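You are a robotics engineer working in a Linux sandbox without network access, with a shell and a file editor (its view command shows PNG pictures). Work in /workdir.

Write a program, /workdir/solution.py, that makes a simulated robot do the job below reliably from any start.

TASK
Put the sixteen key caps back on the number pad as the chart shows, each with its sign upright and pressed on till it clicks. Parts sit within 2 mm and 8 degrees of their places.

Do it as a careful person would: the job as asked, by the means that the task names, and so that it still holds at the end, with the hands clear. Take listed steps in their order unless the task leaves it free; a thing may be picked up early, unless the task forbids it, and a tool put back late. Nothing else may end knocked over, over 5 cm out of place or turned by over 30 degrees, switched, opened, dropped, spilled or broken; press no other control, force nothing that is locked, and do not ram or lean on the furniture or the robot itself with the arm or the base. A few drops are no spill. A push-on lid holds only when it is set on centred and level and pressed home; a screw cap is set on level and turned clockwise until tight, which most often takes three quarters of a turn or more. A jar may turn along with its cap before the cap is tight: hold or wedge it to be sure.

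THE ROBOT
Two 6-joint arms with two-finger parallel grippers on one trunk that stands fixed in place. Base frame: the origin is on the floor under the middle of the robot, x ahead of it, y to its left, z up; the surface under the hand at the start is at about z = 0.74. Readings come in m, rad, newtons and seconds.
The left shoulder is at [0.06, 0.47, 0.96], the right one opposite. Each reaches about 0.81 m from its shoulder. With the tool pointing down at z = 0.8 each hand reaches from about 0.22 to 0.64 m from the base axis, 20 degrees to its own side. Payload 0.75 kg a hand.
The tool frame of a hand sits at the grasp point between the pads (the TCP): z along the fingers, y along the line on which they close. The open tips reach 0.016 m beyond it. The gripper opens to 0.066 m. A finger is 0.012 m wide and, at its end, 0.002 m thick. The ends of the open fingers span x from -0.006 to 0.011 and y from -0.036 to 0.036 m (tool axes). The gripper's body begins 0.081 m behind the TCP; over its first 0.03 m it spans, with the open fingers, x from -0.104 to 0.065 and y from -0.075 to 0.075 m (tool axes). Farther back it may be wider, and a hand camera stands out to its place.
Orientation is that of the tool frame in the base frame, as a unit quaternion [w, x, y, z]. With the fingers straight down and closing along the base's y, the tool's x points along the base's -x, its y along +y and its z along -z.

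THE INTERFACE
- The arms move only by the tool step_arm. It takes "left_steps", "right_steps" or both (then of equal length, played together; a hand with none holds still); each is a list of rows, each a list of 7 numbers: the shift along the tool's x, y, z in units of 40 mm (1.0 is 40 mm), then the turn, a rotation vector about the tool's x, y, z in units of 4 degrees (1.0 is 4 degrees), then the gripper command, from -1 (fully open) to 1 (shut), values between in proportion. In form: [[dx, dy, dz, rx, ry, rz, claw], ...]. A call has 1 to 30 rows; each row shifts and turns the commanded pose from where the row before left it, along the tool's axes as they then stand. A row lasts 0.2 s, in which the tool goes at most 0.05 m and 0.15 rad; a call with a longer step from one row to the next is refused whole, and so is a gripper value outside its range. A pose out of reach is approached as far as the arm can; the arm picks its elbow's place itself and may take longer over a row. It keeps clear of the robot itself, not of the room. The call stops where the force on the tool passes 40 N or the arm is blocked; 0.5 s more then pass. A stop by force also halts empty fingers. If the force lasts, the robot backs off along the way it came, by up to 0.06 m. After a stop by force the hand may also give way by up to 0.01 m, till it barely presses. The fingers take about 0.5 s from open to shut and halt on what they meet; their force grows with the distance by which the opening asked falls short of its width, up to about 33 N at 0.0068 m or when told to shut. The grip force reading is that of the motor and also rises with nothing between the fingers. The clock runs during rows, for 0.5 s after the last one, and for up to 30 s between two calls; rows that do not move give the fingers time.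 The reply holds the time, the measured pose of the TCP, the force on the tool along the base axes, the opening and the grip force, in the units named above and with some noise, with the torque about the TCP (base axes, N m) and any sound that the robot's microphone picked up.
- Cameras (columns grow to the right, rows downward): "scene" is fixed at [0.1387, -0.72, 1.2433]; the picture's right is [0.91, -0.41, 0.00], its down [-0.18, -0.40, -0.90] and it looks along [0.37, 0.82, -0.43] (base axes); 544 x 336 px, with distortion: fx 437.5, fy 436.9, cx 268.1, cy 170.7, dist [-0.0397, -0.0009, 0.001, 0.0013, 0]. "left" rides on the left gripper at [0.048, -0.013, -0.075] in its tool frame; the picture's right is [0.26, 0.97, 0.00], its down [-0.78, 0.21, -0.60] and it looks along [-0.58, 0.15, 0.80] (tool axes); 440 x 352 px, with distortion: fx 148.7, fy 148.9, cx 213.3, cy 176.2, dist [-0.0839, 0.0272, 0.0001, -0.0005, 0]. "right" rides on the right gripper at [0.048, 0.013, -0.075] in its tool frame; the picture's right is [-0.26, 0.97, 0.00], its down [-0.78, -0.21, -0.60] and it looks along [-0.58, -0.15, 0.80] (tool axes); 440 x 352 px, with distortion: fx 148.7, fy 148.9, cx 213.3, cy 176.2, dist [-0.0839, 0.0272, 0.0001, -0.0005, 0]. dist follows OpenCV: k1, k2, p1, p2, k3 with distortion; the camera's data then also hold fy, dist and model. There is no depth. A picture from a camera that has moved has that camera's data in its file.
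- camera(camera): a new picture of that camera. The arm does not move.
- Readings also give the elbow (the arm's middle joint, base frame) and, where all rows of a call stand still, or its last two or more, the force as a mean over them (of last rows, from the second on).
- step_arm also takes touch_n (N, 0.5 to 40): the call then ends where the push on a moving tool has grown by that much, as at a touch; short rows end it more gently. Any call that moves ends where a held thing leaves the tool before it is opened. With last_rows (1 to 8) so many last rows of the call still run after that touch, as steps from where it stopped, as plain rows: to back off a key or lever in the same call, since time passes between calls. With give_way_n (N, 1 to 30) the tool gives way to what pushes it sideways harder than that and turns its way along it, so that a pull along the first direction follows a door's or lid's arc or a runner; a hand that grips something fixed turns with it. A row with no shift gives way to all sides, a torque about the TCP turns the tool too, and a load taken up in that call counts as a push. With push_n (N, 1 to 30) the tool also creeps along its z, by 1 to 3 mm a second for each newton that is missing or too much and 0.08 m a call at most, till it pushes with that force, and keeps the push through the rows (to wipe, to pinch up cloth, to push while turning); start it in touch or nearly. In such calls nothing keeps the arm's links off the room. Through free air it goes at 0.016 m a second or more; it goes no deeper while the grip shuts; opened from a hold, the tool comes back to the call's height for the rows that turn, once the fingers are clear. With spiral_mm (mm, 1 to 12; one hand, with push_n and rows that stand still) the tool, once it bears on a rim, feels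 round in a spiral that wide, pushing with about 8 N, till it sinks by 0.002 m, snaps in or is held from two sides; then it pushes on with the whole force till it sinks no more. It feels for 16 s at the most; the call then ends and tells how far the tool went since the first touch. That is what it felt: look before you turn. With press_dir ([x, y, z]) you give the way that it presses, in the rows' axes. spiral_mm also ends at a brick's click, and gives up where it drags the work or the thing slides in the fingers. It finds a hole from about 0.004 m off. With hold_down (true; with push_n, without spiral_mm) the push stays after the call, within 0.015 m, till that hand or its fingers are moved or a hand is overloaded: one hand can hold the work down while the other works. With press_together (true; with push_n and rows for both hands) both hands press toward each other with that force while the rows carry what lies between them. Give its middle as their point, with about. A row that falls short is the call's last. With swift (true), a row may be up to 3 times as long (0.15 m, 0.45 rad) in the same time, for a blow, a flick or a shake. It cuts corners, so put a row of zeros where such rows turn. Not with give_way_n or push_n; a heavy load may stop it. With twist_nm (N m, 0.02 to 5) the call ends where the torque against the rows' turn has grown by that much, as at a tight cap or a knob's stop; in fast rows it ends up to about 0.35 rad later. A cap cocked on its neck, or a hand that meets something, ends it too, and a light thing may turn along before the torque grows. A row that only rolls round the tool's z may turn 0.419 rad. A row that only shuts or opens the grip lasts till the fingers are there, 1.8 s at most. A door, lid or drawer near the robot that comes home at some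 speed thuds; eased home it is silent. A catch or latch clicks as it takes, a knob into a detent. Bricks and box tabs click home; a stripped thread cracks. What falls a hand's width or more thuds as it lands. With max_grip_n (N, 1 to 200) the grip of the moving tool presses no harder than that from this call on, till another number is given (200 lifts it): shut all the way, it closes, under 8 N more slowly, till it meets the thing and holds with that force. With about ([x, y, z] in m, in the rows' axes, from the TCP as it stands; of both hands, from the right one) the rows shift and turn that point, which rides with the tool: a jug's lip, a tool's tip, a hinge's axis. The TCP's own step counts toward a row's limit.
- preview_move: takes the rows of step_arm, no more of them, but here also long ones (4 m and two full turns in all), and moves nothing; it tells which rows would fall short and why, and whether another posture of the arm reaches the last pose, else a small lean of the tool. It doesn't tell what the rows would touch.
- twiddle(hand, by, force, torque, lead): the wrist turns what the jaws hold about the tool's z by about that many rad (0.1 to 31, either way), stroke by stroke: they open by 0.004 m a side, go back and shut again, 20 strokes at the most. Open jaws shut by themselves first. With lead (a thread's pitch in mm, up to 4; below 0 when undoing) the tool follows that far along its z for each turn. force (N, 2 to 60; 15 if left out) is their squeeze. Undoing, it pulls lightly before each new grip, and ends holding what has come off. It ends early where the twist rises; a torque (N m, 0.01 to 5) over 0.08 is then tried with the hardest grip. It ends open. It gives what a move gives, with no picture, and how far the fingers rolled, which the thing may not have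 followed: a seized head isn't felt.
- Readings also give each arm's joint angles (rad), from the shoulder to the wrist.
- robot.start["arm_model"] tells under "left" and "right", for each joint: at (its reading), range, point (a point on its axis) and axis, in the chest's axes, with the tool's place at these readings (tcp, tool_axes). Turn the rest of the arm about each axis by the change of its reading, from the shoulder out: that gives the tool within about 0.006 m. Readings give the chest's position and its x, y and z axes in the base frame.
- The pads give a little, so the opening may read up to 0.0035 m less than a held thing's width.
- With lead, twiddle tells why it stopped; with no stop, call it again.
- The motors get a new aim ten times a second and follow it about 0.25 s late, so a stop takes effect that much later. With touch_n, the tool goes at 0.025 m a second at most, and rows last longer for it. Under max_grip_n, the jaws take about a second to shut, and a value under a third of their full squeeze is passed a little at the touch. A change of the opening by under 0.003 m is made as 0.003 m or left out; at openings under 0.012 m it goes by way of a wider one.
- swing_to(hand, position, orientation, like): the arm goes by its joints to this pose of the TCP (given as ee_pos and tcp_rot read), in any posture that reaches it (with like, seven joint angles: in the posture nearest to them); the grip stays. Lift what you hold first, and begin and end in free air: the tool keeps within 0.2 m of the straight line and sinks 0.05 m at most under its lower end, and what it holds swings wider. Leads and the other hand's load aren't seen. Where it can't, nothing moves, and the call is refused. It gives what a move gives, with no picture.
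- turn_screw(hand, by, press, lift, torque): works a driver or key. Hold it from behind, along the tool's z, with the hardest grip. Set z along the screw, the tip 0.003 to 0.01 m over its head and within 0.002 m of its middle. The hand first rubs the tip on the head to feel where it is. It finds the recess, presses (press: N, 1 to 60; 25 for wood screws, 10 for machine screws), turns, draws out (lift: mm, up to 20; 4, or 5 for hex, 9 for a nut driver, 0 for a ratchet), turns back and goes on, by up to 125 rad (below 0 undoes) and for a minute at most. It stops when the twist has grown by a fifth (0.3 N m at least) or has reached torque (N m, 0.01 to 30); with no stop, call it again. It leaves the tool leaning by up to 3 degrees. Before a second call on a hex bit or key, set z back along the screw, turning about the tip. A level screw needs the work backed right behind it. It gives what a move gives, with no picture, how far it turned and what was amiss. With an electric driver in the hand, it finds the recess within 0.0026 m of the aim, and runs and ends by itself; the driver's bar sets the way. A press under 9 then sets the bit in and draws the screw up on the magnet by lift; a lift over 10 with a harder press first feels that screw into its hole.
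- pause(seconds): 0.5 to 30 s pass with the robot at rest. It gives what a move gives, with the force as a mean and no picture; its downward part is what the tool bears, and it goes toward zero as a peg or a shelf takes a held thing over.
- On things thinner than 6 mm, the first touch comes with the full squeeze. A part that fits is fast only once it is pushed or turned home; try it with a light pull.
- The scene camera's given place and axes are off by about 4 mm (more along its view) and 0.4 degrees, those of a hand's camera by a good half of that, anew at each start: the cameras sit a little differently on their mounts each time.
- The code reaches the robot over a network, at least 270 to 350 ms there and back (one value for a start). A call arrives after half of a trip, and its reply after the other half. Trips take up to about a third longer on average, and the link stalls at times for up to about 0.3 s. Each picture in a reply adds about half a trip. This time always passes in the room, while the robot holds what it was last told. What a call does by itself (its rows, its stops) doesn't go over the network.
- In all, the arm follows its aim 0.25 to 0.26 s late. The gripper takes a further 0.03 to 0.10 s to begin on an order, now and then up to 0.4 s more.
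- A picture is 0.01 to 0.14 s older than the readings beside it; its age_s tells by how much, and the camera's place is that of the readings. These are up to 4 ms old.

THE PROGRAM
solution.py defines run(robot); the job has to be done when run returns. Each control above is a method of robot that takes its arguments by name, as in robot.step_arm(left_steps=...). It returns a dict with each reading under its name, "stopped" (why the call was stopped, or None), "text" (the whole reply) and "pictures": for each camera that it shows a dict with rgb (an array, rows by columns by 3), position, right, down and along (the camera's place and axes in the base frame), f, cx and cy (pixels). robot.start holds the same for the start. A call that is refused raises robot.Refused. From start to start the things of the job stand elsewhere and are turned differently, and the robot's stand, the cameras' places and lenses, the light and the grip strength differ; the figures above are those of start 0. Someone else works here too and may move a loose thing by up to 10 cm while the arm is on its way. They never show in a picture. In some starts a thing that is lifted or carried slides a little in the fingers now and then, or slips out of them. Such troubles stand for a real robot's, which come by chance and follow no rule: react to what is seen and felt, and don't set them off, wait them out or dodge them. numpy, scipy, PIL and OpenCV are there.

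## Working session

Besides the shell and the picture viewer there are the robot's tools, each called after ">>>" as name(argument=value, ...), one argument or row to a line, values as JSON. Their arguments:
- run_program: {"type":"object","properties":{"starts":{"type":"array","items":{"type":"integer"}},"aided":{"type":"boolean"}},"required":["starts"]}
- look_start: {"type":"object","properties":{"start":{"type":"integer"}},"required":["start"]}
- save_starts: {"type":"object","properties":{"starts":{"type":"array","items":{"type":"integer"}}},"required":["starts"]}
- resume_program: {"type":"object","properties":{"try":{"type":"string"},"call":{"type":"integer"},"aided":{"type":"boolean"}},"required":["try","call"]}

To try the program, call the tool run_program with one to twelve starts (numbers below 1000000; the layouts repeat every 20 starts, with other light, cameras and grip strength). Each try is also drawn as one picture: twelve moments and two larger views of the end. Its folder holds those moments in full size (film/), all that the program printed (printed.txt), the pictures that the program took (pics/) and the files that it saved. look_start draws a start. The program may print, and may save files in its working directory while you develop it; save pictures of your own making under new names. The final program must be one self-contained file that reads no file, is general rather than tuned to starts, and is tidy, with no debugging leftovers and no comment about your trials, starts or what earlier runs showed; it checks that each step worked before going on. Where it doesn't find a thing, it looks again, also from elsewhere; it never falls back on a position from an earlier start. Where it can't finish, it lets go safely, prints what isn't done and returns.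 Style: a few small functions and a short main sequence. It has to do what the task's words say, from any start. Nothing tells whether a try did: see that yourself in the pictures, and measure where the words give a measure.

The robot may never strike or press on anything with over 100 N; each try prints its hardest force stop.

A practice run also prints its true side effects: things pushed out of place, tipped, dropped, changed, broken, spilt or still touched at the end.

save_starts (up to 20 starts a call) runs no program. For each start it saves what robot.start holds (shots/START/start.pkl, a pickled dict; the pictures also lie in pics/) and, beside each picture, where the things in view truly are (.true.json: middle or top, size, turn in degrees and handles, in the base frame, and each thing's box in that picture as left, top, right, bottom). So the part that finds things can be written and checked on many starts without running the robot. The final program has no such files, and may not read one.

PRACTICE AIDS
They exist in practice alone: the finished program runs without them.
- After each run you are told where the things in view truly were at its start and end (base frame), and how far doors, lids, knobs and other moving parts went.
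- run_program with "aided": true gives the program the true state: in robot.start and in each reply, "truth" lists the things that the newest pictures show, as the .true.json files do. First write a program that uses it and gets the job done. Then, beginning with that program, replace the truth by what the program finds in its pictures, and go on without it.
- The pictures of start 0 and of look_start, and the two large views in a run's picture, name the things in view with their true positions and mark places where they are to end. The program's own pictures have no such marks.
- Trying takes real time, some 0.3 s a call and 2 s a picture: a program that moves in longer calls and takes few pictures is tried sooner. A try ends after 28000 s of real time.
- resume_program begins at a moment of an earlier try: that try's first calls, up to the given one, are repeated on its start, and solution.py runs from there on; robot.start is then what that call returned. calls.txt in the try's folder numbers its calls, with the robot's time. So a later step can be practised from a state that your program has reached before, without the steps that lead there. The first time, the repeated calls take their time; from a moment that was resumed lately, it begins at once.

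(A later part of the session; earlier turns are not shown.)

```bash
cd /workdir; ls; ls my runs | head -120; wc -l my/vis.py my/stray.py my/arm.py my/job.py my/spy.py; cat build.sh
```

```text
build.sh
my
pics
runs
shots
solution.py
start0
my:
a.png
arm.py
avg.pkl
b.png
base0.py
cal
calib1.py
calib2.py
calib3.py
calib4.pkl
calib4.py
calib5.py
caps.pkl
caps2.pkl
cases
crops.py
dev.py
ex.py
exp1.py
exp2.py
exp3.py
fitdev.py
g.pkl
geo.py
gos.py
heard.py
held.pkl
job.py
kf.py
kin.py
mkcal.py
mkcases.py
movers.py
multi.py
o1.txt
o2.txt
old
old2
old3
oldcases.py
pad.txt
pads.py
patches.pkl
plot.py
presses.py
q.pkl
rep.py
replay.py
s0big.png
scenes0.png
scenes1.png
sel.py
shots.py
show.py
shuttle.py
signs.pkl
slips.py
spy.py
stray.py
strokes.pkl
sysid.py
t1.py
t10.py
t11.py
t12.py
t13.py
t14.py
t15.py
t16.py
t17.py
t18.py
t19.py
t2.py
t20.py
t21.py
t22.py
t23.py
t24.py
t25.py
t26.py
t27.py
t28.py
t29.py
t3.py
t30.py
t31.py
t32.py
t33.py
t34.py
t35.py
t36.py
t37.py
t38.py
t39.py
t4.py
t40.py
t41.py
t42.py
t43.py
t44.py
t45.py
t5.py
t6.py
t7.py
t8.py
t9.py
tilts.py
vis.py

runs:
002_start1
003_start0
004_start1
005_start2
005_start3
005_start5
005_start6
005_start9
006_start1
  378 my/vis.py
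  124 my/stray.py
  277 my/arm.py
  539 my/job.py
   86 my/spy.py
 1404 total
#!/bin/sh
cd /workdir; cat my/vis.py my/stray.py my/arm.py my/job.py my/spy.py > solution.py
[ -n "$1" ] && printf '\n%s\n' "$1" >> solution.py
python -c "import ast;ast.parse(open('/workdir/solution.py').read())"
```

```bash
cd /workdir; cat my/vis.py
```

```text
"""Puts the loose key caps back on the number pad.

Lengths are in mm. Poses are 4 x 4 matrices in the pad's frame: the origin on the mat under the pad's middle,
x toward the Num row, z up. A cap's own frame lies in the middle of its top, with x the way its sign stands.
"""
import contextlib
import functools
import itertools

import cv2
import numpy as np
from numpy.linalg import inv, norm
from scipy.optimize import linear_sum_assignment
from scipy.spatial.transform import Rotation

# The chart: each key's row and column, the keys of double length, and the signs as strokes in tenths of a mm.
CHART = {'Num': (0, 0), '/': (0, 1), '*': (0, 2), '-': (0, 3), '7': (1, 0), '8': (1, 1), '9': (1, 2),
         '+': (1.5, 3), '4': (2, 0), '5': (2, 1), '6': (2, 2), '1': (3, 0), '2': (3, 1), '3': (3, 2),
         'Enter': (3.5, 3), '0': (4, 0.5), 'Del': (4, 2)}
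UNITS = {key: (1, 1) for key in CHART} | {'+': (2, 1), 'Enter': (2, 1), '0': (1, 2)}
SIGNS = {
    '/': '-10,-47 10,47',
    '*': '0,14 0,29|-14,17 0,14 14,18|-10,1 0,14 10,0',
    '-': '-7,5 6,5',
    '+': '-33,4 33,4|0,-30 0,38',
    '1': '-25,30 3,40 2,-36|-26,-41 30,-41',
    '2': '-27,24 -14,39 8,40 23,28 17,6 -13,-20 -27,-40 29,-42',
    '3': '-29,25 -12,40 11,40 23,25 10,1 -8,-1|10,-11 23,-13 23,-33 3,-42 -21,-37 -28,-23',
    '4': '34,-23 -35,-20 14,45 16,-50',
    '5': '24,42 -21,40 -23,3 2,8 22,1 25,-28 8,-41 -15,-40 -29,-26',
    '6': '24,30 5,42 -18,34 -27,7 -21,-32 -2,-43 20,-36 24,-7 11,5 -7,4 -19,-2',
    '7': '-32,40 25,39 -4,-14 -12,-49',
    '8': '-12,11 -25,16 -22,36 1,42 22,32 19,12 9,3 -18,-1 -29,-29 -5,-43 21,-36 25,-13 10,-6',
    '9': '-27,-30 -8,-43 15,-36 24,-10 19,32 0,42 -23,33 -26,5 -12,-7 6,-6 18,0',
    '0': '0,42 -19,33 -25,0 -19,-33 0,-42 19,-33 25,0 19,33 0,42',
    'Del': '-50,19 -49,-22 -21,-20 -10,2 -23,19 -50,18|26,-9 28,1 12,7 -1,-7 11,-20 25,-22|47,25 47,-25',
    'Enter': '-34,13 -53,14 -52,-13 -36,-13|-52,0 -38,0|-26,-16 -25,4 -10,5 -11,-15|'
             '6,12 3,-14 11,-14|-3,4 11,5|34,-1 27,5 20,-3 24,-14 33,-14|20,-3 34,-1|47,-16 43,5 58,3'}

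# Sizes of the parts.
PITCH, CAP_FOOT, CAP_TOP, CAP_HEIGHT = 19.05, 18.0, 14.5, 10.0
PLATE, HOUSING, STEM, SEATED = 12.5, 17.0, 23.1, 29.8
CASE, HOLDER = np.array([103.3, 84.4]), np.array([118.0, 99.0])
MAT_MIDDLE, MAT_SIZE, MAT_HEIGHT = np.array([19, 0]), np.array([258, 480]), 3
TICKET_MIDDLE, TICKET_SIZE, TICKET_HEIGHT = (130.5, 179), (3, 90), 44  # the card that is fixed upright on the mat

# How a block's edges show in a picture: its outline in one of four ways, its top's rim, both, or not at all.
BRIGHT, DARK, RED, GREY_ON_WOOD, TOP, CAP, PLAIN = range(7)
FACES = np.array([(4, 5, 6, 7), (0, 1, 5, 4), (1, 2, 6, 5), (2, 3, 7, 6), (3, 0, 4, 7), (3, 2, 1, 0)])
BESIDE = np.array([(1, 2, 3, 4), (5, 2, 0, 4), (5, 3, 0, 1), (5, 4, 0, 2), (5, 1, 0, 3), (3, 2, 1, 4)])

# In the tool frame: the fingertips' lowest corner, and hulls round one half of the shut gripper.
TIP = np.array([-1.1, 0, 16])
GRIPPER = [np.array(hull, float) for hull in (
    [(9, 0, 16), (-1, 0, 16), (9, 2, 16), (-1, 2, 16), (20, 0, -35), (20, 22, -35), (-30, 0, -40), (-30, 28, -40)],
    [(24, 0, -45), (24, 26, -45), (20, 0, -35), (20, 22, -35), (25, 0, -60), (25, 40, -60), (-30, 40, -60), (-30, 0, -60)],
    [(-30, 0, -40), (-30, 28, -40), (-30, 60, -75), (-60, 60, -75), (-60, -33, -75), (-40, -33, -75), (20, 40, -75)])]


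# ---------------------------------------------------------------- geometry

def frame(at=(0, 0, 0), turn=(0, 0, 0)):
    pose = np.eye(4)
    pose[:3, :3] = turn if np.ndim(turn) == 2 else Rotation.from_rotvec(turn).as_matrix()
    pose[:3, 3] = at
    return pose


def yawed(degrees, at=(0, 0, 0)):
    return frame(at, (0, 0, np.radians(degrees)))


def up(height):
    return frame((0, 0, height))


def twist(pose):
    return np.r_[pose[:3, 3], Rotation.from_matrix(pose[:3, :3]).as_rotvec()]


def gap(goal, pose):
    return np.r_[(goal - pose)[:3, 3], twist(goal @ inv(pose))[3:]]


def between(start, goal, share):
    step = gap(goal, start) * share
    return frame(start[:3, 3] + step[:3], frame(turn=step[3:])[:3, :3] @ start[:3, :3])


def moved(pose, points):
    return np.asarray(points, float) @ pose[:3, :3].T + pose[:3, 3]


def leaning(at, lean, yaw=0):
    """Hand pose with the fingertips' lowest corner at a point, leaning forward, the camera on the far side."""
    turn = Rotation.from_euler('xyz', (180, -lean, yaw), degrees=True).as_matrix()
    return frame(np.array(at, float) - turn @ TIP, turn)


def raised(hand, height):
    return up(max(0, height - moved(hand, TIP)[2])) @ hand


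def heading(pose):
    return np.arctan2(pose[1, 0] - pose[0, 1], pose[0, 0] + pose[1, 1])


def middle(cap):
    return moved(cap, (0, 0, -CAP_HEIGHT / 2))


def seat(key, height=SEATED):
    row, column = CHART[key]
    return frame(((2 - row) * PITCH, (1.5 - column) * PITCH, height))


def on_mat(places, margin=0):
    return (abs(places[..., :2] - MAT_MIDDLE) < MAT_SIZE / 2 - margin).all(-1)


def flipped(cap):
    return cap @ frame((0, 0, -CAP_HEIGHT), (np.pi, 0, 0))


def block(at, low, high, foot, top=None):
    square = np.array([(1, 1), (-1, 1), (-1, -1), (1, -1)]) / 2
    return np.vstack([np.c_[square * size + at, [z] * 4] for size, z in ((foot, low), (foot if top is None else top, high))])


def cap_block(units):
    extra = (np.array(units) - 1) * PITCH
    return block((0, 0), -CAP_HEIGHT, 0, extra + CAP_FOOT, extra + CAP_TOP)


def pad_blocks(mounted):
    parts = [(block((0, 0), 0, PLATE - 0.1, CASE), PLAIN), (block((0, 0), PLATE - 0.1, PLATE, CASE - 8), BRIGHT)]
    for corner, size in itertools.product(((1, 1), (-1, 1), (-1, -1), (1, -1)), ((5, 17.6), (17.6, 5))):
        parts.append((block((HOLDER - size) / 2 * corner, 0, 4.9, size), BRIGHT))
    for key in CHART:
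        at = seat(key)[:2, 3]
        if key in mounted:
            parts.append((moved(seat(key), cap_block(UNITS[key])), TOP))
        else:
            parts += [(block(at, PLATE, HOUSING, 14.1, 11.3), DARK), (block(at, HOUSING, STEM, 5, 5.9), RED)]
    return parts


def finger_blocks(opening):
    return [(np.vstack([block((1.95, side * (opening / 2 + 7.8)), -12, 0, (25.3, 10.55))[:4],
                        block((3.85, side * (opening / 2 + 0.93)), 0, 16, (9.85, 1.86))[4:]]), GREY_ON_WOOD) for side in (1, -1)]


# ---------------------------------------------------------------- pictures

class View:
    """A hand camera's picture; place is the camera's pose, and hidden marks what the gripper covers."""

    def __init__(self, picture):
        self.rgb = picture['rgb'].astype(np.float32)
        self.lens = np.array([[picture['f'], 0, picture['cx']], [0, picture['fy'], picture['cy']], [0, 0, 1]])
        self.dist = np.array(picture['dist'], float)
        axes = Rotation.from_matrix(np.array([picture[name] for name in ('right', 'down', 'along')]).T)
        self.place = frame(np.array(picture['position']) * 1000, axes.as_matrix())
        r, g, b = cv2.split(self.rgb)
        self.layers = {BRIGHT: g, DARK: -g, RED: r - g, GREY_ON_WOOD: b - 2 * r, TOP: np.maximum(r, g), CAP: np.maximum(r, g)}
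        self.hidden = np.zeros(r.shape, np.uint8)

    def pixels(self, points):
        x, y = np.moveaxis(points[..., :2] / np.maximum(points[..., 2:], 5), -1, 0)
        k1, k2, p1, p2, _ = self.dist
        r2 = np.minimum(x * x + y * y, 9)
        gain = 1 + k1 * r2 + k2 * r2 * r2
        bent = np.stack([x * gain + 2 * p1 * x * y + p2 * (r2 + 2 * x * x), y * gain + 2 * p2 * x * y + p1 * (r2 + 2 * y * y)], -1)
        return bent * self.lens.diagonal()[:2] + self.lens[:2, 2]

    def on_level(self, pixels, height):
        flat = cv2.undistortPointsIter(pixels.reshape(-1, 1, 2), self.lens, self.dist, None, None, (3, 30, 1e-6))[:, 0]
        rays = np.c_[flat, np.ones(len(flat))] @ self.place[:3, :3].T
        return self.place[:3, 3] + rays * ((height - self.place[2, 3]) / np.minimum(rays[:, 2], -1e-3))[:, None]

    def paint(self, canvas, points, value, rim):
        hull = cv2.convexHull(np.round(self.pixels(points)).astype(np.int32))
        cv2.fillConvexPoly(canvas, hull, value)
        cv2.polylines(canvas, [hull], True, value, rim)

    def patch(self, pose, span):
        """The picture resampled on a square in a pose's xy plane (x up, y to the left), and where that is in sight."""
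        x, y = np.meshgrid(span[::-1], span[::-1], indexing='ij')
        points = moved(inv(self.place) @ pose, np.stack([x, y, 0 * x], -1))
        pixels = self.pixels(points).astype(np.float32)
        hidden = cv2.remap(self.hidden, pixels, None, cv2.INTER_NEAREST, borderValue=255)
        return sample(self.rgb, pixels), (hidden == 0) & (norm(points[..., :2], axis=-1) < 1.5 * points[..., 2])


def sample(layer, pixels, how=cv2.INTER_CUBIC):
    return cv2.remap(layer, pixels.astype(np.float32), None, how, borderMode=cv2.BORDER_REPLICATE)


def painting_order(body, corners):
    """Blocks from low and far to high and near, each with the faces that the camera sees; corners are in its frame."""
    quads = corners[:, FACES]
    facing = (np.cross(quads[:, :, 1] - quads[:, :, 0], quads[:, :, 2] - quads[:, :, 1]) * quads[:, :, 0]).sum(-1) < 0
    return [(i, facing[i]) for i in np.lexsort((-norm(corners.mean(1), axis=1), body[:, 4, 2]))]


def visible_edges(view, parts, pose):
    """Points on a body's edges that the camera should see, the edges' ways there, and how they show."""
    body = np.array([corners for corners, _ in parts])
    corners = moved(pose, body)
    pixels, cover, found = view.pixels(corners), np.zeros_like(view.hidden), []
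    for rank, (i, facing) in enumerate(painting_order(body, corners)):
        view.paint(cover, corners[i], rank, 3)
        kind = parts[i][1]
        for face, side in itertools.product(np.nonzero(facing[:5])[0], range(4)):
            rim, outline = face == 0 and kind in (TOP, CAP), not facing[BESIDE[face, side]] and kind not in (TOP, PLAIN)
            a, b = FACES[face, side], FACES[face, (side + 1) % 4]
            length = min(norm(pixels[i, a] - pixels[i, b]), 300)
            count = (rim or outline) * int(length / (2.2 if rim or kind != CAP else 4.4))
            found += [(i, a, b, (1.5 + (length - 3) * (n + 0.5) / count) / length, kind, rank) for n in range(count)]
    i, a, b, share, kinds, ranks = np.array(found).reshape(-1, 6).T
    i, a, b = (index.astype(int) for index in (i, a, b))
    along = body[i, b] - body[i, a]
    points = body[i, a] + share[:, None] * along
    cover = np.pad(np.maximum(cover, view.hidden)[4:-4, 4:-4], 4, constant_values=255)
    u, v = np.round(view.pixels(moved(pose, points))).clip(0, np.array(cover.shape[::-1]) - 1).astype(int).T
    seen = cover[v, u] <= ranks
    return points[seen], (along / norm(along, axis=1, keepdims=True))[seen], kinds[seen]


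def inward(view, pose, points, along):
    at = view.pixels(moved(pose, points))
    way = view.pixels(moved(pose, points + 0.1 * along)) - at
    return at, way[:, ::-1] * (1, -1) / norm(way, axis=1, keepdims=True)


def slopes(view, kinds, at, normal, offsets):
    where = at[:, None] + offsets
    out = np.zeros(where.shape[:2])
    for kind in np.unique(kinds):
        own = kinds == kind
        half = 0.6 * normal[own, None]
        out[own] = sample(view.layers[kind], where[own] + half) - sample(view.layers[kind], where[own] - half)
    return out


def nearest_edges(view, kinds, at, normal, reach):
    steps = np.arange(-reach - 0.5, reach + 0.51, 0.25)
    slope = slopes(view, kinds, at, normal, steps[:, None] * normal[:, None])
    peak = (slope[:, 1:-1] >= slope[:, 2:]) & (slope[:, 1:-1] > slope[:, :-2])
    merit = peak * slope[:, 1:-1] * np.exp(-0.5 * (steps[1:-1] / reach) ** 2)
    best = merit.argmax(1) + 1
    before, top, after = (slope[np.arange(len(at)), best + k] for k in (-1, 0, 1))
    offset = steps[best] + 0.125 * (after - before) / np.maximum(2 * top - before - after, 1e-3)
    return np.clip(offset, -reach - 1, reach + 1), np.clip(merit.max(1) / 30 - 0.15, 0, 1)


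def track(view, parts, guess, spread, search=4, least=10):
    """Fit a body's pose to the picture's edges; spread is how far the guess may be off.

    Gives the pose, the share of the edges that fit, and the pose's covariance.
    """
    start = inv(view.place) @ guess
    pose, bloom = start.copy(), 0.0
    nudges = [frame(nudge[:3], nudge[3:]) for nudge in np.eye(6) * 1e-3]
    stiff = 1 / np.r_[spread, 0.3] ** 2
    for reach in (None, 2.5, 2, 1.5, 1.2):
        points, along, kinds = visible_edges(view, parts, pose)
        if len(points) < least:
            return guess, 0.0, None
        at, normal = inward(view, pose, points, along)
        if reach is None:
            grid = np.mgrid[-search:search + 1, -search:search + 1].reshape(2, -1).T
            merit = np.tanh(slopes(view, kinds, at, normal, grid) / 60).clip(-0.2).sum(0)
            pose[:2, 3] += grid[merit.argmax()] * np.median(moved(pose, points)[:, 2]) / view.lens[0, 0]
            continue
        offset, trust = nearest_edges(view, kinds, at, normal, reach)
        rates = np.array([((view.pixels(moved(pose @ nudge, points)) - at) * normal).sum(1) * 1e3 for nudge in nudges] + [np.ones(len(at))])
        drift, step = np.r_[twist(inv(start) @ pose), 0], np.r_[np.zeros(6), bloom]
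        for _ in range(6):
            weight = trust / (1 + ((offset - step @ rates) / (0.3 * reach)) ** 2) / 0.36
            doubt = inv(rates * weight @ rates.T + np.diag(stiff))
            step = doubt @ (rates @ (weight * offset) - stiff * drift)
        pose, bloom = pose @ frame(step[:3], step[3:6]), step[6]
    track.last = (kinds, at, normal, offset - step @ rates, trust, bloom)  #dev
    return view.place @ pose, float(np.mean((abs(offset - step @ rates) < 0.7) & (trust > 0.1))), doubt[:6, :6]


def find_pad(view, table):
    """Rough pose of the bare pad, from the pattern of its red stems."""
    r, g, b = cv2.split(view.rgb)
    red = cv2.GaussianBlur(r - g - abs(g - b), (0, 0), 1.2)
    red -= cv2.GaussianBlur(red, (0, 0), 4).clip(0)
    _, _, stats, spots = cv2.connectedComponentsWithStats((red > 0.3 * np.sort(red.ravel())[-40]).astype(np.uint8))
    spots = spots[(stats[:, 4] >= 4) & (stats[:, 4] < 250)][:80]
    if len(spots) < 13:
        return None
    seen = view.on_level(spots, table + STEM)[:, :2] @ (1, 1j)
    anchor = seen[(abs(seen[:, None] - seen) < 40).sum(1).argmax()]
    stems = np.array([seat(key, STEM - 1)[:3, 3] for key in SIGNS])
    pattern = stems[:, :2] @ (1, 1j)
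    turns = np.outer(np.exp(1j * np.radians(np.arange(0, 360, 4))), np.arange(0.8, 1.25, 0.05)).ravel()
    misses = abs((anchor + turns[:, None, None] * (pattern - pattern[:, None])).reshape(-1, len(stems), 1) - seen)
    best = misses[np.exp(-(misses.min(2) / 4) ** 2).sum(1).argmax()]
    hit = best.min(1) < 5
    if hit.sum() < 13:
        return None
    _, turn, at = cv2.solvePnP(stems[hit], spots[best.argmin(1)[hit]], view.lens, view.dist, flags=cv2.SOLVEPNP_SQPNP)
    return view.place @ frame(at.ravel(), turn.ravel())


def bright_spots(view):
    """Rough poses and units of the cap-sized bright spots on the mat."""
    span = np.arange(-150, 151)
    image, seen = view.patch(frame((*view.place[:2, 3], 0.7 * CAP_HEIGHT)), span)
    seen[[0, -1]] = seen[:, [0, -1]] = False
    light = image.max(-1).clip(0, 255).astype(np.uint8)
    ground = np.median(light[seen])
    light[~seen] = ground
    bright = (light > 1.3 * np.maximum(cv2.medianBlur(light, 61), 0.8 * ground)).astype(np.uint8)
    cv2.drawContours(bright, cv2.findContours(bright, cv2.RETR_EXTERNAL, cv2.CHAIN_APPROX_SIMPLE)[0], -1, 1, -1)
    bright = cv2.morphologyEx(bright, cv2.MORPH_OPEN, cv2.getStructuringElement(cv2.MORPH_ELLIPSE, (9, 9)))
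    count, labels, stats, middles = cv2.connectedComponentsWithStats(bright)
    smooth = cv2.GaussianBlur(light.astype(np.float32), (0, 0), 0.8)
    slope = cv2.Scharr(smooth, -1, 0, 1) + 1j * cv2.Scharr(smooth, -1, 1, 0)
    for label in range(1, count):
        own = (labels == label).astype(np.uint8)
        rim = cv2.morphologyEx(own, cv2.MORPH_GRADIENT, np.ones((5, 5))) > 0
        at = view.place[:2, 3] + span[-1] - middles[label][::-1]
        if 130 < stats[label, 4] < 1200 and seen[rim].all() and (abs(at) > CASE / 2 + 5).any():
            turn = np.angle((slope[rim] ** 4 / (abs(slope[rim]) + 1) ** 3).sum()) / 4
            sizes = np.ptp((np.argwhere(own) @ (1, 1j) * np.exp(-1j * turn)).view(float).reshape(-1, 2), axis=0)
            yield frame((*at, CAP_HEIGHT), (0, 0, turn)), (1, 1) if sizes.max() < 31 else (2, 1) if sizes[0] > sizes[1] else (1, 2)


def standard(images):
    """Square images as unit vectors, less their mean and their slope."""
    side = images.shape[-1]
    plane = np.linalg.qr(np.c_[np.ones(side * side), np.mgrid[:side, :side].reshape(2, -1).T])[0]
    flat = images.reshape(*images.shape[:-2], -1)
    flat = flat - flat @ plane @ plane.T
    return flat / (norm(flat, axis=-1, keepdims=True) + 1e-9)


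@functools.cache
def sign_images(key):
    """A key's sign in its four quarter turns, each from sharp to blurred."""
    span = np.arange(-17, 18) / 3
    lines = [[complex(*map(int, point.split(','))) / 10 for point in line.split()] for line in SIGNS[key].split('|')]
    dots = np.concatenate([np.linspace(a, b, round(abs(b - a) * 8), endpoint=False) for line in lines for a, b in zip(line, line[1:])])
    far = abs((span - 1j * span[:, None])[..., None] - dots)
    drawn = [np.exp(-0.5 * (far / blur) ** 2).sum(-1) for blur in (0.55, 0.8, 1.05)]
    return standard(np.array([[np.rot90(image, quarter) for image in drawn] for quarter in range(4)]))


def read_sign(view, pose, units):
    """How well a cap's top shows each key's sign (rows) in each quarter turn (columns), up to 1; None if it is hidden."""
    image, seen = view.patch(pose, np.arange(-19, 20) / 3)
    if seen.mean() < 0.95:
        return None
    shifted = standard(np.lib.stride_tricks.sliding_window_view(-image[..., 1], (35, 35))).reshape(25, -1)
    off_centre = 0.015 * (np.mgrid[-2:3, -2:3] ** 2).sum(0).ravel()
    fitting = [[UNITS[key] == units[::(-1) ** quarter] for quarter in range(4)] for key in SIGNS]
    return np.where(fitting, [(sign_images(key) @ shifted.T - off_centre).max((1, 2)) for key in SIGNS], -1)


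def find_sign(view, pose, key):
    """How far ahead of this pose the picture has an upright cap's sign, and how well it shows there, up to 1."""
    image = -view.patch(pose, np.arange(-29, 30) / 3)[0][:, 10:-10, 1]
    sign = sign_images(key)[0, 1].reshape(35, 35).astype(np.float32)
    around = cv2.dilate((sign > 0.5 * sign.max()).astype(np.float32), np.ones((9, 9)))
    scores = cv2.resize(cv2.matchTemplate(image, sign, cv2.TM_CCOEFF_NORMED, mask=around), None, fx=3, fy=3, interpolation=cv2.INTER_CUBIC).max(1)
    return (len(scores) // 2 - scores.argmax()) / 9, scores.max()


def read_socket(view, pose):
    """How well a cap's face shows the dark square of the socket that is on its underside, up to 1."""
    square = cv2.GaussianBlur(np.pad(np.ones((22, 22), np.float32), 5), (0, 0), 2)
    return cv2.matchTemplate(-view.patch(pose, np.arange(-21, 22) / 3)[0][..., 1], square, cv2.TM_CCOEFF_NORMED).max()
```

```bash
cd /workdir; cat my/stray.py my/arm.py
```

```text
# ---------------------------------------------------------------- a cap that lies askew

TONES = np.array([(0.3, 0.5, 0.2), (1.5, -1.5, 0), (1, 1, -2)])  # lightness, redness and yellowness, from log colours
UNLIKE = 0.5  # tones that differ by this much are wholly unlike
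FARTHEST = 115  # no cap is sought beyond this x, where the chart stands


def misfit(view, parts):
    """Compare a picture with the known parts. Gives, for each pixel: its tones, how far they are from
    the expected ones (shadows and the plate's gleam hardly count), and the height of what it should show."""
    body = np.array([corners for corners, _ in parts])
    corners = moved(inv(view.place), body)
    ground = view.on_level(np.indices(view.hidden.shape, np.float32)[::-1].transpose(1, 2, 0).copy(), 0)
    labels = on_mat(ground).reshape(view.hidden.shape).astype(np.float32)
    heights = (labels - 1) * MAT_HEIGHT
    for i, facing in painting_order(body, corners):
        for face in np.nonzero(facing)[0]:
            view.paint(labels, corners[i, FACES[face]], int(6 * (parts[i][1] if parts[i][1] in (DARK, RED) else 6 + i) + face), 1)
            view.paint(heights, corners[i, FACES[face]], body[i, FACES[face], 2].mean(), 1)
    hidden = np.pad(view.hidden[2:-2, 2:-2], 2, constant_values=255) > 0
    labels[hidden], heights[hidden] = -1, 999
    tones = (np.log(cv2.GaussianBlur(view.rgb, (0, 0), 0.6) + 25) @ TONES.T).astype(np.float32)
    expected = np.zeros_like(tones)
    for label in np.unique(labels):
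        expected[labels == label] = np.median(tones[labels == label], axis=0)
    mat = np.median(tones[labels == labels[(labels == 0) | (labels == 1)].max()], axis=0)
    excess = np.where(hidden[..., None], 0, tones - expected)
    expected += (cv2.medianBlur((excess * 100 + 128).clip(0, 255).astype(np.uint8), 55) - 128.0) / 100
    expected = cv2.GaussianBlur(expected, (0, 0), 0.8)
    beyond = tones - np.clip(tones, cv2.erode(expected, None), cv2.dilate(expected, None))
    beyond[(beyond[..., 0] < 0) | (abs(heights - PLATE) < 0.2), 0] *= 0.1
    beyond[labels // 6 == RED, 1:] = beyond[labels // 6 == RED, 1:].clip(max=0)
    return np.dstack([tones - mat, abs(beyond).max(-1).clip(0, UNLIKE), heights])


class Fitter:
    """Rates poses of a key's cap by how much better they explain some pictures than the known parts alone."""

    def __init__(self, views, parts, key):
        self.key, self.clues = key, [(view, misfit(view, parts)) for view in views]
        quads = (cap_block(UNITS[key]) + (0, 0, CAP_HEIGHT / 2))[FACES]
        shares = np.linspace(0.1, 0.9, 5)
        rows = quads[:, None, :2] + shares[:, None, None] * (quads[:, None, :1:-1] - quads[:, None, :2])
        self.points = (rows[:, :, :1] + shares[:, None] * (rows[:, :, 1:] - rows[:, :, :1])).reshape(6, -1, 3)
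        self.areas = np.cross(quads[:, 2] - quads[:, 0], quads[:, 3] - quads[:, 1]) / 2
        self.ring = (norm(quads[5, 0]) + 4) * np.array([(np.cos(angle), np.sin(angle), 0) for angle in np.arange(20) * np.pi / 10])
        self.marked = abs(self.points[..., :2]).max(-1) < 4.5
        self.hull = np.vstack([*self.points, *quads[[0, 5]]])
        self.relief = (on_mat(np.indices((800, 800)).transpose(1, 2, 0) - 400) - np.float32(1)) * MAT_HEIGHT
        for corners, _ in sorted(parts, key=lambda part: part[0][4, 2]):
            cv2.fillConvexPoly(self.relief, np.round(corners[4:, 1::-1] + 400).astype(np.int32), corners[4, 2])

    def rate(self, states):
        """Each state is x, y, a height over what the cap rests on, and a rotation vector. Gives ratings and middles."""
        turns = Rotation.from_rotvec(states[:, 3:]).as_matrix().transpose(0, 2, 1)
        hull = self.hull @ turns + states[:, None, :3] * (1, 1, 0)
        ground = self.relief[tuple(np.round(hull[..., :2] + 400).astype(int).clip(0, 799).transpose(2, 0, 1))]
        middles = np.c_[states[:, :2], (ground - hull[..., 2]).max(1) + states[:, 2]]
        points = (self.points.reshape(-1, 3) @ turns + middles[:, None]).astype(np.float32)
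        areas, rating = self.areas @ turns, 0
        darkest = 0.5 * areas[..., 2] / norm(areas, axis=-1) - 0.3
        for view, clue in self.clues:
            seen, around = (sample(clue, view.pixels(moved(inv(view.place), where)), cv2.INTER_LINEAR) for where in (points, middles[:, None] + self.ring))
            seen, sight = seen.reshape(len(states), 6, -1, 5), view.place[:3, 3] - middles
            facing = (areas @ (sight / norm(sight, axis=1, keepdims=True))[..., None]).clip(0)
            weights = facing * (points[..., 2].reshape(len(states), 6, -1) > seen[..., 4] - 2) / seen.shape[2]
            plain = weights * ~self.marked
            mean = (plain[..., None] * seen[..., :3]).sum(2) / (plain.sum(2)[..., None] + 1e-9)
            mean[..., 0] = np.maximum(mean[..., 0], darkest)
            uneven = abs(seen[..., :3] - mean[:, :, None]).max(-1).clip(0, UNLIKE)
            clutter = 0.05 + np.average(around[..., 3], axis=1, weights=(around[..., 4] < 500) + 0.01)
            gain = seen[..., 3] - clutter[:, None, None] * (abs(seen[..., 4] - PLATE) > 1)
            rating += (weights * gain - plain * uneven).sum((1, 2))
        return rating / len(self.clues) - 1.5 * (middles[:, 2] - ground.max(1) - CAP_HEIGHT / 2).clip(0) - 3 * abs(states[:, 2]), middles

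    def improve(self, states, scales, rng):
        for scale in scales:
            steps = rng.normal(size=(len(states), 40, 6)) * (3, 3, 1, 0.5, 0.5, 0.5) * scale * np.linspace(0, 1, 40)[:, None]
            steps, tried = steps.reshape(-1, 6), np.repeat(states, 40, axis=0)
            tried = np.c_[tried[:, :3] + steps[:, :3], (Rotation.from_rotvec(steps[:, 3:]) * Rotation.from_rotvec(tried[:, 3:])).as_rotvec()]
            states = tried[self.rate(tried)[0].reshape(-1, 40).argmax(1) + np.arange(0, len(tried), 40)]
        return states[np.argsort(-self.rate(states)[0])]

    def marks(self, pose):
        """How well the pictures show the sign and the socket where a cap at this pose has them."""
        total = 0
        for (view, _), (face, on_top) in itertools.product(self.clues, ((pose, True), (flipped(pose), False))):
            sight = (view.place - face)[:3, 3]
            scores = read_sign(view, face, UNITS[self.key])
            if scores is not None:
                score = scores[list(SIGNS).index(self.key)].max() if on_top else read_socket(view, face)
                total += (score - 0.55) * max(0, face[:3, 2] @ sight / norm(sight) - 0.2)
        return total / len(self.clues)

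    def suspects(self, centre, reach):
        """The few places within reach of a centre where the pictures differ most from the known parts."""
        places = np.round(centre).astype(int) + np.mgrid[-reach:reach:2, -reach:reach:2].reshape(2, -1).T
        places = places.clip(-380, (FARTHEST, 380))
        points = np.c_[places, cv2.dilate(self.relief, np.ones((15, 15)))[tuple(places.T + 400)] + CAP_HEIGHT / 2]
        total = 0
        for view, clue in self.clues:
            odd = cv2.GaussianBlur(np.dstack([clue[..., 3], np.ones_like(clue[..., 3])]) * (clue[..., 4:] < 500), (0, 0), 5)
            total += sample(odd, view.pixels(moved(inv(view.place), points))[None], cv2.INTER_LINEAR)[0]
        oddness = total[:, 0] / (total[:, 1] + 1)
        for _ in range(6):
            yield (place := places[oddness.argmax()])
            oddness[norm(places - place, axis=1) < 14] = -1

    def search(self, centre, reach):
        """The best pose within reach of a place, and its rating."""
        rng, starts = np.random.default_rng(0), []
        for place in self.suspects(centre, reach):
            states = np.c_[place + rng.normal(0, 4, (1200, 2)), np.zeros(1200), Rotation.random(1200, rng).as_rotvec()]
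            starts.extend(states[np.argsort(-self.rate(states)[0])[:7]])
        states = self.improve(np.array(starts), np.geomspace(2, 0.5, 7), rng)[:12]
        upturned = Rotation.from_rotvec(states[:, 3:]) * Rotation.from_rotvec((np.pi, 0, 0))
        states = self.improve(np.vstack([states, np.c_[states[:, :3], upturned.as_rotvec()]]), np.geomspace(0.8, 0.06, 12), rng)
        ratings, middles = self.rate(states)
        poses = [frame(at, state[3:]) @ up(CAP_HEIGHT / 2) for at, state in zip(middles, states)]
        ratings += 25 * np.array([self.marks(pose) for pose in poses])
        self.all = sorted(zip(ratings, poses), key=lambda x: -x[0])  #dev
        return poses[ratings.argmax()], ratings.max()


# ---------------------------------------------------------------- the arms

POSTURE = np.array([0.8, 0.7, 1.3, -0.4, 0.8, -2.1])  # joints of a hand that leans forward with its camera ahead
STIFFNESS = np.array([100, 280, 200, 50, 90, 10])  # N m per rad
READY = np.array([3, 12, 2.5, 6, 8, 8]) / 1000  # how readily each joint makes a small correction, rad
SPARE = 0.06  # how far the joints stay short of their upper limits, rad
TABLE = 745  # rough height of the mat in the base frame
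TRAVEL, HIGH = 44, 60  # height of the fingertips between places, and while a cap may lie on top of others
DRIFT = np.array([0.001] * 6 + [0.3, 0.3, 0.3, 0.002])  # how far the joints' zeros and the pad's place wander between looks
SHARPEST = np.array([0.15, 0.15, 0.3, 0.004, 0.004, 0.002])  # the most that one picture tells about the pad's pose


class Trouble(Exception):
    """A step did not work out."""


class Arm:
    """One arm, moved in the pad's frame. Pictures of the pad keep its joints' zero offsets up to date."""

    def __init__(self, robot, side):
        self.robot, self.side = robot, side
        model = robot.start['arm_model'][side]
        chest = frame(np.array(robot.start['chest position']) * 1000, np.array(robot.start['chest axes']).T)
        self.used = np.any(model['axis'], axis=1)
        axes = np.array(model['axis'])[self.used] @ chest[:3, :3].T
        self.axes, self.points = axes / norm(axes, axis=1, keepdims=True), moved(chest, np.array(model['point'])[self.used] * 1000)
        self.rest, self.limits = np.array(model['at'])[self.used], np.array(model['range'])[self.used]
        self.rest_pose = chest @ frame(np.array(model['tcp']) * 1000, Rotation.from_matrix(np.array(model['tool_axes']).T).as_matrix())
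        self.offsets, self.pad = np.zeros(6), np.eye(4)
        self.doubt = np.diag(np.r_[0.015, 0.01, 0.01, 0.04, 0.04, 0.06, 30, 30, 10, 0.3] ** 2)
        self.aim, self.claw, self.clicked, self.looks = None, -1.0, False, 0
        self.mount, self.camera = np.eye(4), None
        self.take(robot.start)

    def chain(self, joints):
        """The tool's pose in the base frame at these joint angles, and its Jacobian."""
        pose, axes, points = np.eye(4), [], []
        for axis, point, angle in zip(self.axes, self.points, joints - self.rest):
            axes.append(pose[:3, :3] @ axis)
            points.append(moved(pose, point))
            turn = cv2.Rodrigues(axis * angle)[0]
            pose = pose @ frame(point - turn @ point, turn)
        pose = pose @ self.rest_pose
        return pose, np.hstack([np.cross(axes, pose[:3, 3] - points), axes]).T

    def joints_for(self, goal, near):
        joints = near + self.offsets
        for _ in range(40):
            pose, jacobian = self.chain(joints)
            step = np.linalg.lstsq(jacobian, gap(self.pad @ goal, pose), rcond=None)[0]
            joints = joints + step * np.r_[[min(1, 0.3 / (abs(step[:5]).max() + 1e-9))] * 5, 1]
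            if abs(step).max() < 1e-4:
                if joints[4] < 0:
                    joints += (0, 0, 0, np.pi, -2 * joints[4], np.pi)
                return (joints - self.offsets + np.pi) % (2 * np.pi) - np.pi
        raise Trouble('a pose is out of reach')

    def reaches(self, *goals, spare=SPARE):
        """Whether the arm gets to these poses with room to spare, neither stretched out nor with a straight wrist."""
        try:
            joints = np.array([self.joints_for(goal, POSTURE) for goal in goals])
        except Trouble:
            return False
        least = np.maximum(self.limits[:, 0] + 0.1, (-9, -9, 0.5, -1.7, 0.2, -9))
        most = np.minimum(self.limits[:, 1] - spare, (9, 9, 9, 1.7, 9, 9))
        return bool(((least < joints) & (joints < most)).all())

    def pose_at(self, joints):
        return inv(self.pad) @ self.chain(joints + self.offsets)[0]

    @property
    def pose(self):
        return self.pose_at(self.joints)

    @property
    def tip(self):
        return moved(self.pose, TIP)

    def fuse(self, joints, read):
        """Sharpen the coarse readings of the joints with the reading of the tool's pose."""
        pose, jacobian = self.chain(joints)
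        weights = 1 / np.array([0.1, 0.1, 0.1, 0.001, 0.001, 0.001]) ** 2
        self.joints = joints + np.linalg.solve(jacobian.T * weights @ jacobian + np.eye(6) / 0.0008 ** 2, jacobian.T @ (weights * gap(read, pose)))

    def take(self, reply):
        w, x, y, z = reply[self.side + '_tcp_rot']
        self.read = frame(np.array(reply[self.side + '_ee_pos']) * 1000, Rotation.from_quat((x, y, z, w)).as_matrix())
        self.fuse(np.array(reply[self.side + '_joint angles'])[self.used], self.read)
        self.opening = reply[self.side + '_opening'] * 1000
        self.force = reply[self.side + '_contact_force'][2]  #dev
        self.clicked |= any(sound in str(reply.get('heard')) for sound in ('snap', 'click'))

    def move(self, control, may_stop=False, **arguments):
        """Call one of the robot's controls and take in its readings."""
        try:
            reply = control(**arguments)
        except self.robot.Refused as refusal:
            self.aim = None
            raise Trouble(f'a move was refused: {refusal}') from refusal
        self.take(reply)
        if reply['stopped']:
            self.aim = None
            if not may_stop:
                raise Trouble(reply['stopped'])

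    def ahead(self, joints, way):
        """The joints' aims that bring them to rest at these angles, against gravity and friction, coming this way."""
        lever = -self.chain(joints)[1][2, 1]
        rising, falling = np.array([(-4.5, 8.5, 0, -0.5, -2, -6), (4.5, 5 + 0.053 * lever, 18, 6, 4, 6)]) / 1000
        return joints - (rising + falling) / 2 - way * (rising - falling) / 2

    def swing(self, joints, may_stop=False):
        self.aim, goal = joints, self.chain(joints)[0]
        x, y, z, w = Rotation.from_matrix(goal[:3, :3]).as_quat()
        self.move(self.robot.swing_to, may_stop, hand=self.side, position=(goal[:3, 3] / 1000).tolist(), orientation=[w, x, y, z],
                  like=np.insert(joints, np.argmin(self.used), 0).tolist())

    def rows(self, *aims):
        """The rows that lead from the joints' last aim through these aims."""
        if self.aim is None:
            self.swing(self.ahead(self.joints, 0))
        rows, last = [], self.chain(self.aim)[0]
        for aim in aims:
            start, goal = last, self.chain(aim)[0]
            parts = int(max(norm(gap(goal, start)[:3]) / 48, norm(gap(goal, start)[3:]) / 0.14)) + 1
            for part in range(parts):
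                reached = between(start, goal, (part + 1) / parts)
                step, last = twist(inv(last) @ reached), reached
                rows.append([*(step[:3] / 40).tolist(), *(np.degrees(step[3:]) / 4).tolist(), self.claw])
        self.aim = aims[-1]
        return rows

    def play(self, rows, **options):
        for first in range(0, len(rows), 30):
            self.move(self.robot.step_arm, **{self.side + '_steps': rows[first:first + 30]}, **options)

    def send(self, *aims):
        self.play(self.rows(*aims))

    def go(self, *goals, newtons=0):
        """Move along straight lines through these poses, slowing toward each."""
        start, joints, aims = self.pose, self.joints, []
        for goal in goals:
            first, way = joints, self.joints_for(goal, POSTURE) - joints
            count = int(max(norm(gap(goal, start)[:3]) / 25, abs(way).max() / 0.1)) + 2
            for share in np.sin(np.linspace(0, np.pi / 2, count + 1)[1:]):
                pose = frame(between(start, goal, share)[:3, 3], self.pose_at(first + share * way)[:3, :3])
                last, joints = joints, self.joints_for(pose, first + share * way)
                aims.append(self.ahead(joints, np.sign(joints - last) * np.clip(abs(joints - first) / 0.0015, 0, 1)))
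            start = goal
        self.send(*aims, *[aims[-1] + self.bearing(newtons)] * bool(newtons))
        note('go', self.side, miss=gap(goal, self.pose)[:3], dq=(joints - first) * 1000, err=(self.joints - joints) * 1000, lag=(self.joints - self.aim) * 1000, q=joints)  #dev

    def correction(self, goal, point):
        """Aims for a small move that puts a point of the tool where the goal has it, sparing the joints that stick most."""
        pose, jacobian = self.chain(self.joints + self.offsets)
        goal = self.pad @ goal
        jacobian[:3] += np.cross(jacobian[3:].T, pose[:3, :3] @ point).T
        error = np.r_[moved(goal, point) - moved(pose, point), gap(goal, pose)[3:]]
        weights = 1 / np.array([0.1, 0.1, 0.2, 0.012, 0.012, 0.012]) ** 2
        step = np.linalg.solve(jacobian.T * weights @ jacobian + np.diag(READY ** -2), jacobian.T @ (weights * error))
        way = np.where(abs(step) > 0.0005, np.sign(step), 0)
        aim = self.ahead(self.joints + step, way)
        self.step = step  #dev
        return np.where(way * (self.aim + step - aim) > 0, self.aim + step, aim)

    def settle(self, goal, point, slack):
        """Correct in free air till a point of the tool is within the slack (x, y, z) of where the goal has it."""
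        for _ in range(8):
            if norm((moved(goal, point) - moved(self.pose, point)) / slack) < 1:
                return
            before = self.joints  #dev
            self.swing(self.correction(goal, point))
            note('go', 'nudge', miss=moved(goal, point) - moved(self.pose, point), dq=self.step * 1000, err=(self.joints - before - self.step) * 1000, lag=(self.joints - self.aim) * 1000, q=self.joints)  #dev

    def bearing(self, newtons):
        """How much farther the joints must aim to bear straight down with this force."""
        return -self.chain(self.joints)[1][2] * newtons / 1000 / STIFFNESS

    def press(self, newtons, search):
        """Press straight down, feeling round so many mm for a way in, then ease off; True if it has clicked."""
        way = self.chain(self.joints)[1][:3] @ self.bearing(1) * (0.7, 0.7, 1)
        self.play([[0] * 6 + [self.claw]] * 2, may_stop=True, push_n=newtons, spiral_mm=search,
                  press_dir=(way / norm(way) @ self.read[:3, :3]).tolist())
        if not self.clicked:
            note('harder')  #dev
            self.swing(self.ahead(self.joints, np.sign(self.bearing(1))) + self.bearing(newtons), may_stop=True)
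        self.swing(self.ahead(self.joints, 0), may_stop=True)
        return self.clicked

    def jaws(self, opening, now=True, **options):
        """Set the fingers' opening: now, with the arm at rest, or along with the next move."""
        rows = self.rows(self.ahead(self.joints, 0)) if now else []
        self.claw = float(np.clip(1 - opening / 33, -1, 1))
        if now:
            self.play(rows + [[0] * 6 + [self.claw]], **options)

    def picture(self):
        reply = self.robot.camera(camera=self.side)
        view = View(reply['pictures'][self.side])
        self.looks += 1
        self.mount = between(self.mount, inv(self.read) @ view.place, 1 / self.looks)
        self.fuse(self.joints, view.place @ inv(self.mount))
        view.place = self.pose @ (self.mount if self.camera is None else self.camera)
        return view

    def rates(self, point):
        """How a pose of the hand at this point changes with the joints' zero offsets and with the pad's place."""
        pose, jacobian = self.chain(self.joints + self.offsets)
        jacobian[:3] += np.cross(jacobian[3:].T, moved(self.pad, point) - pose[:3, 3]).T
        shift = np.vstack([np.c_[np.eye(3), np.cross((0, 0, 1), point)], np.diag((0, 0, 0, 1))[1:]])
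        return np.hstack([np.kron(np.eye(2), self.pad[:3, :3].T) @ jacobian, -shift])

    def update(self, rates, error, doubt):
        """A Kalman step for the joints' zero offsets and the pad's place."""
        self.doubt += np.diag(DRIFT ** 2)
        gain = self.doubt @ rates.T @ inv(rates @ self.doubt @ rates.T + doubt)
        change = gain @ error
        self.doubt -= gain @ rates @ self.doubt
        self.offsets += change[:6]
        self.pad = self.pad @ frame(change[6:9], (0, 0, change[9]))

    def learn(self, view, pad, doubt):
        self.update(self.rates(np.zeros(3)), -twist(pad), 4 * doubt + np.diag(SHARPEST ** 2))
        view.place = self.pose @ self.camera

    def touched(self, height):
        """Take bearings from the fingertips resting on a level of this height."""
        note('touch', tip=self.tip, F=self.force)  #dev
        self.update(self.rates(self.tip)[2:3], [height - self.tip[2]], 0.1 ** 2)

    def look(self, mounted, held=None):
        """Take a picture, mark what the gripper and the held cap hide, and take bearings from the pad."""
        view = self.picture()
        for hull, side in itertools.product(GRIPPER, (1, -1)):
            view.paint(view.hidden, moved(inv(self.camera), (hull + (0, self.opening / 2, 0)) * (1, side, 1)), 255, 3)
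        if held is not None:
            view.paint(view.hidden, moved(inv(self.camera), held), 255, 7)
        pad, fit, doubt = track(view, pad_blocks(mounted), np.eye(4), (4, 4, 3, 0.02, 0.02, 0.02), search=5, least=60)
        note('pad', quiet=True, d=deg(twist(pad)), fit=fit, n=len(track.last[0]))  #dev
        if fit > 0.6:
            self.learn(view, pad, doubt)
        LOG.append(('view', self.side, dict(place=view.place, camera=self.camera, opening=self.opening, mounted=set(mounted), held=held, q=fit)))  #dev
        return view

    def park(self):
        side = np.sign(self.points[0, 1])
        goal = inv(self.pad) @ leaning((370, 270 * side, TABLE + 130), 5)
        if self.camera is None:
            self.swing(self.joints_for(goal, POSTURE))
        elif norm(gap(goal, self.pose)[:3]) > 30:
            self.go(raised(self.pose, HIGH), goal)

    def calibrate(self):
        """Find where the camera sits, from the fingers in its picture, then find the pad."""
        side, fingers = np.sign(self.points[0, 1]), 0
        for x, y, z in ((370, 60, 140), (330, 120, 130), (400, 0, 170), (340, 200, 150), (430, 100, 190), (400, -60, 120)):
            self.swing(self.joints_for(leaning((x, y * side, TABLE + z), 25), POSTURE))
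            view = self.picture()
            guesses = [self.pose @ frame((-0.6 * depth, 0, depth)) for depth in (0, -3, 3, -6, 6)]
            fits = [track(view, finger_blocks(self.opening), guess, (3, 3, 3, 0.003, 0.003, 0.003), search=8) for guess in guesses]
            tool, fit, _ = max(fits, key=lambda found: found[1])
            if fit > fingers:
                fingers, self.camera = fit, inv(tool) @ view.place
            note('fingers', d=deg(twist(inv(self.pose) @ tool)), fit=fit)  #dev
            view.place = self.pose @ self.camera
            pad = find_pad(view, TABLE) if fingers > 0.8 else None
            if pad is not None:
                pad, fit, doubt = track(view, pad_blocks({'Num'}), pad, (10, 10, 8, 0.05, 0.05, 0.05), search=6)
                note('pad', w=deg(twist(pad)), fit=fit)  #dev
                if fit > 0.7:
                    self.pad = frame(pad[:3, 3], (0, 0, twist(pad)[5]))
                    return self.learn(view, inv(self.pad) @ pad, doubt)
        self.camera = None
        raise Trouble(f'the {self.side} hand does not find the pad')
```

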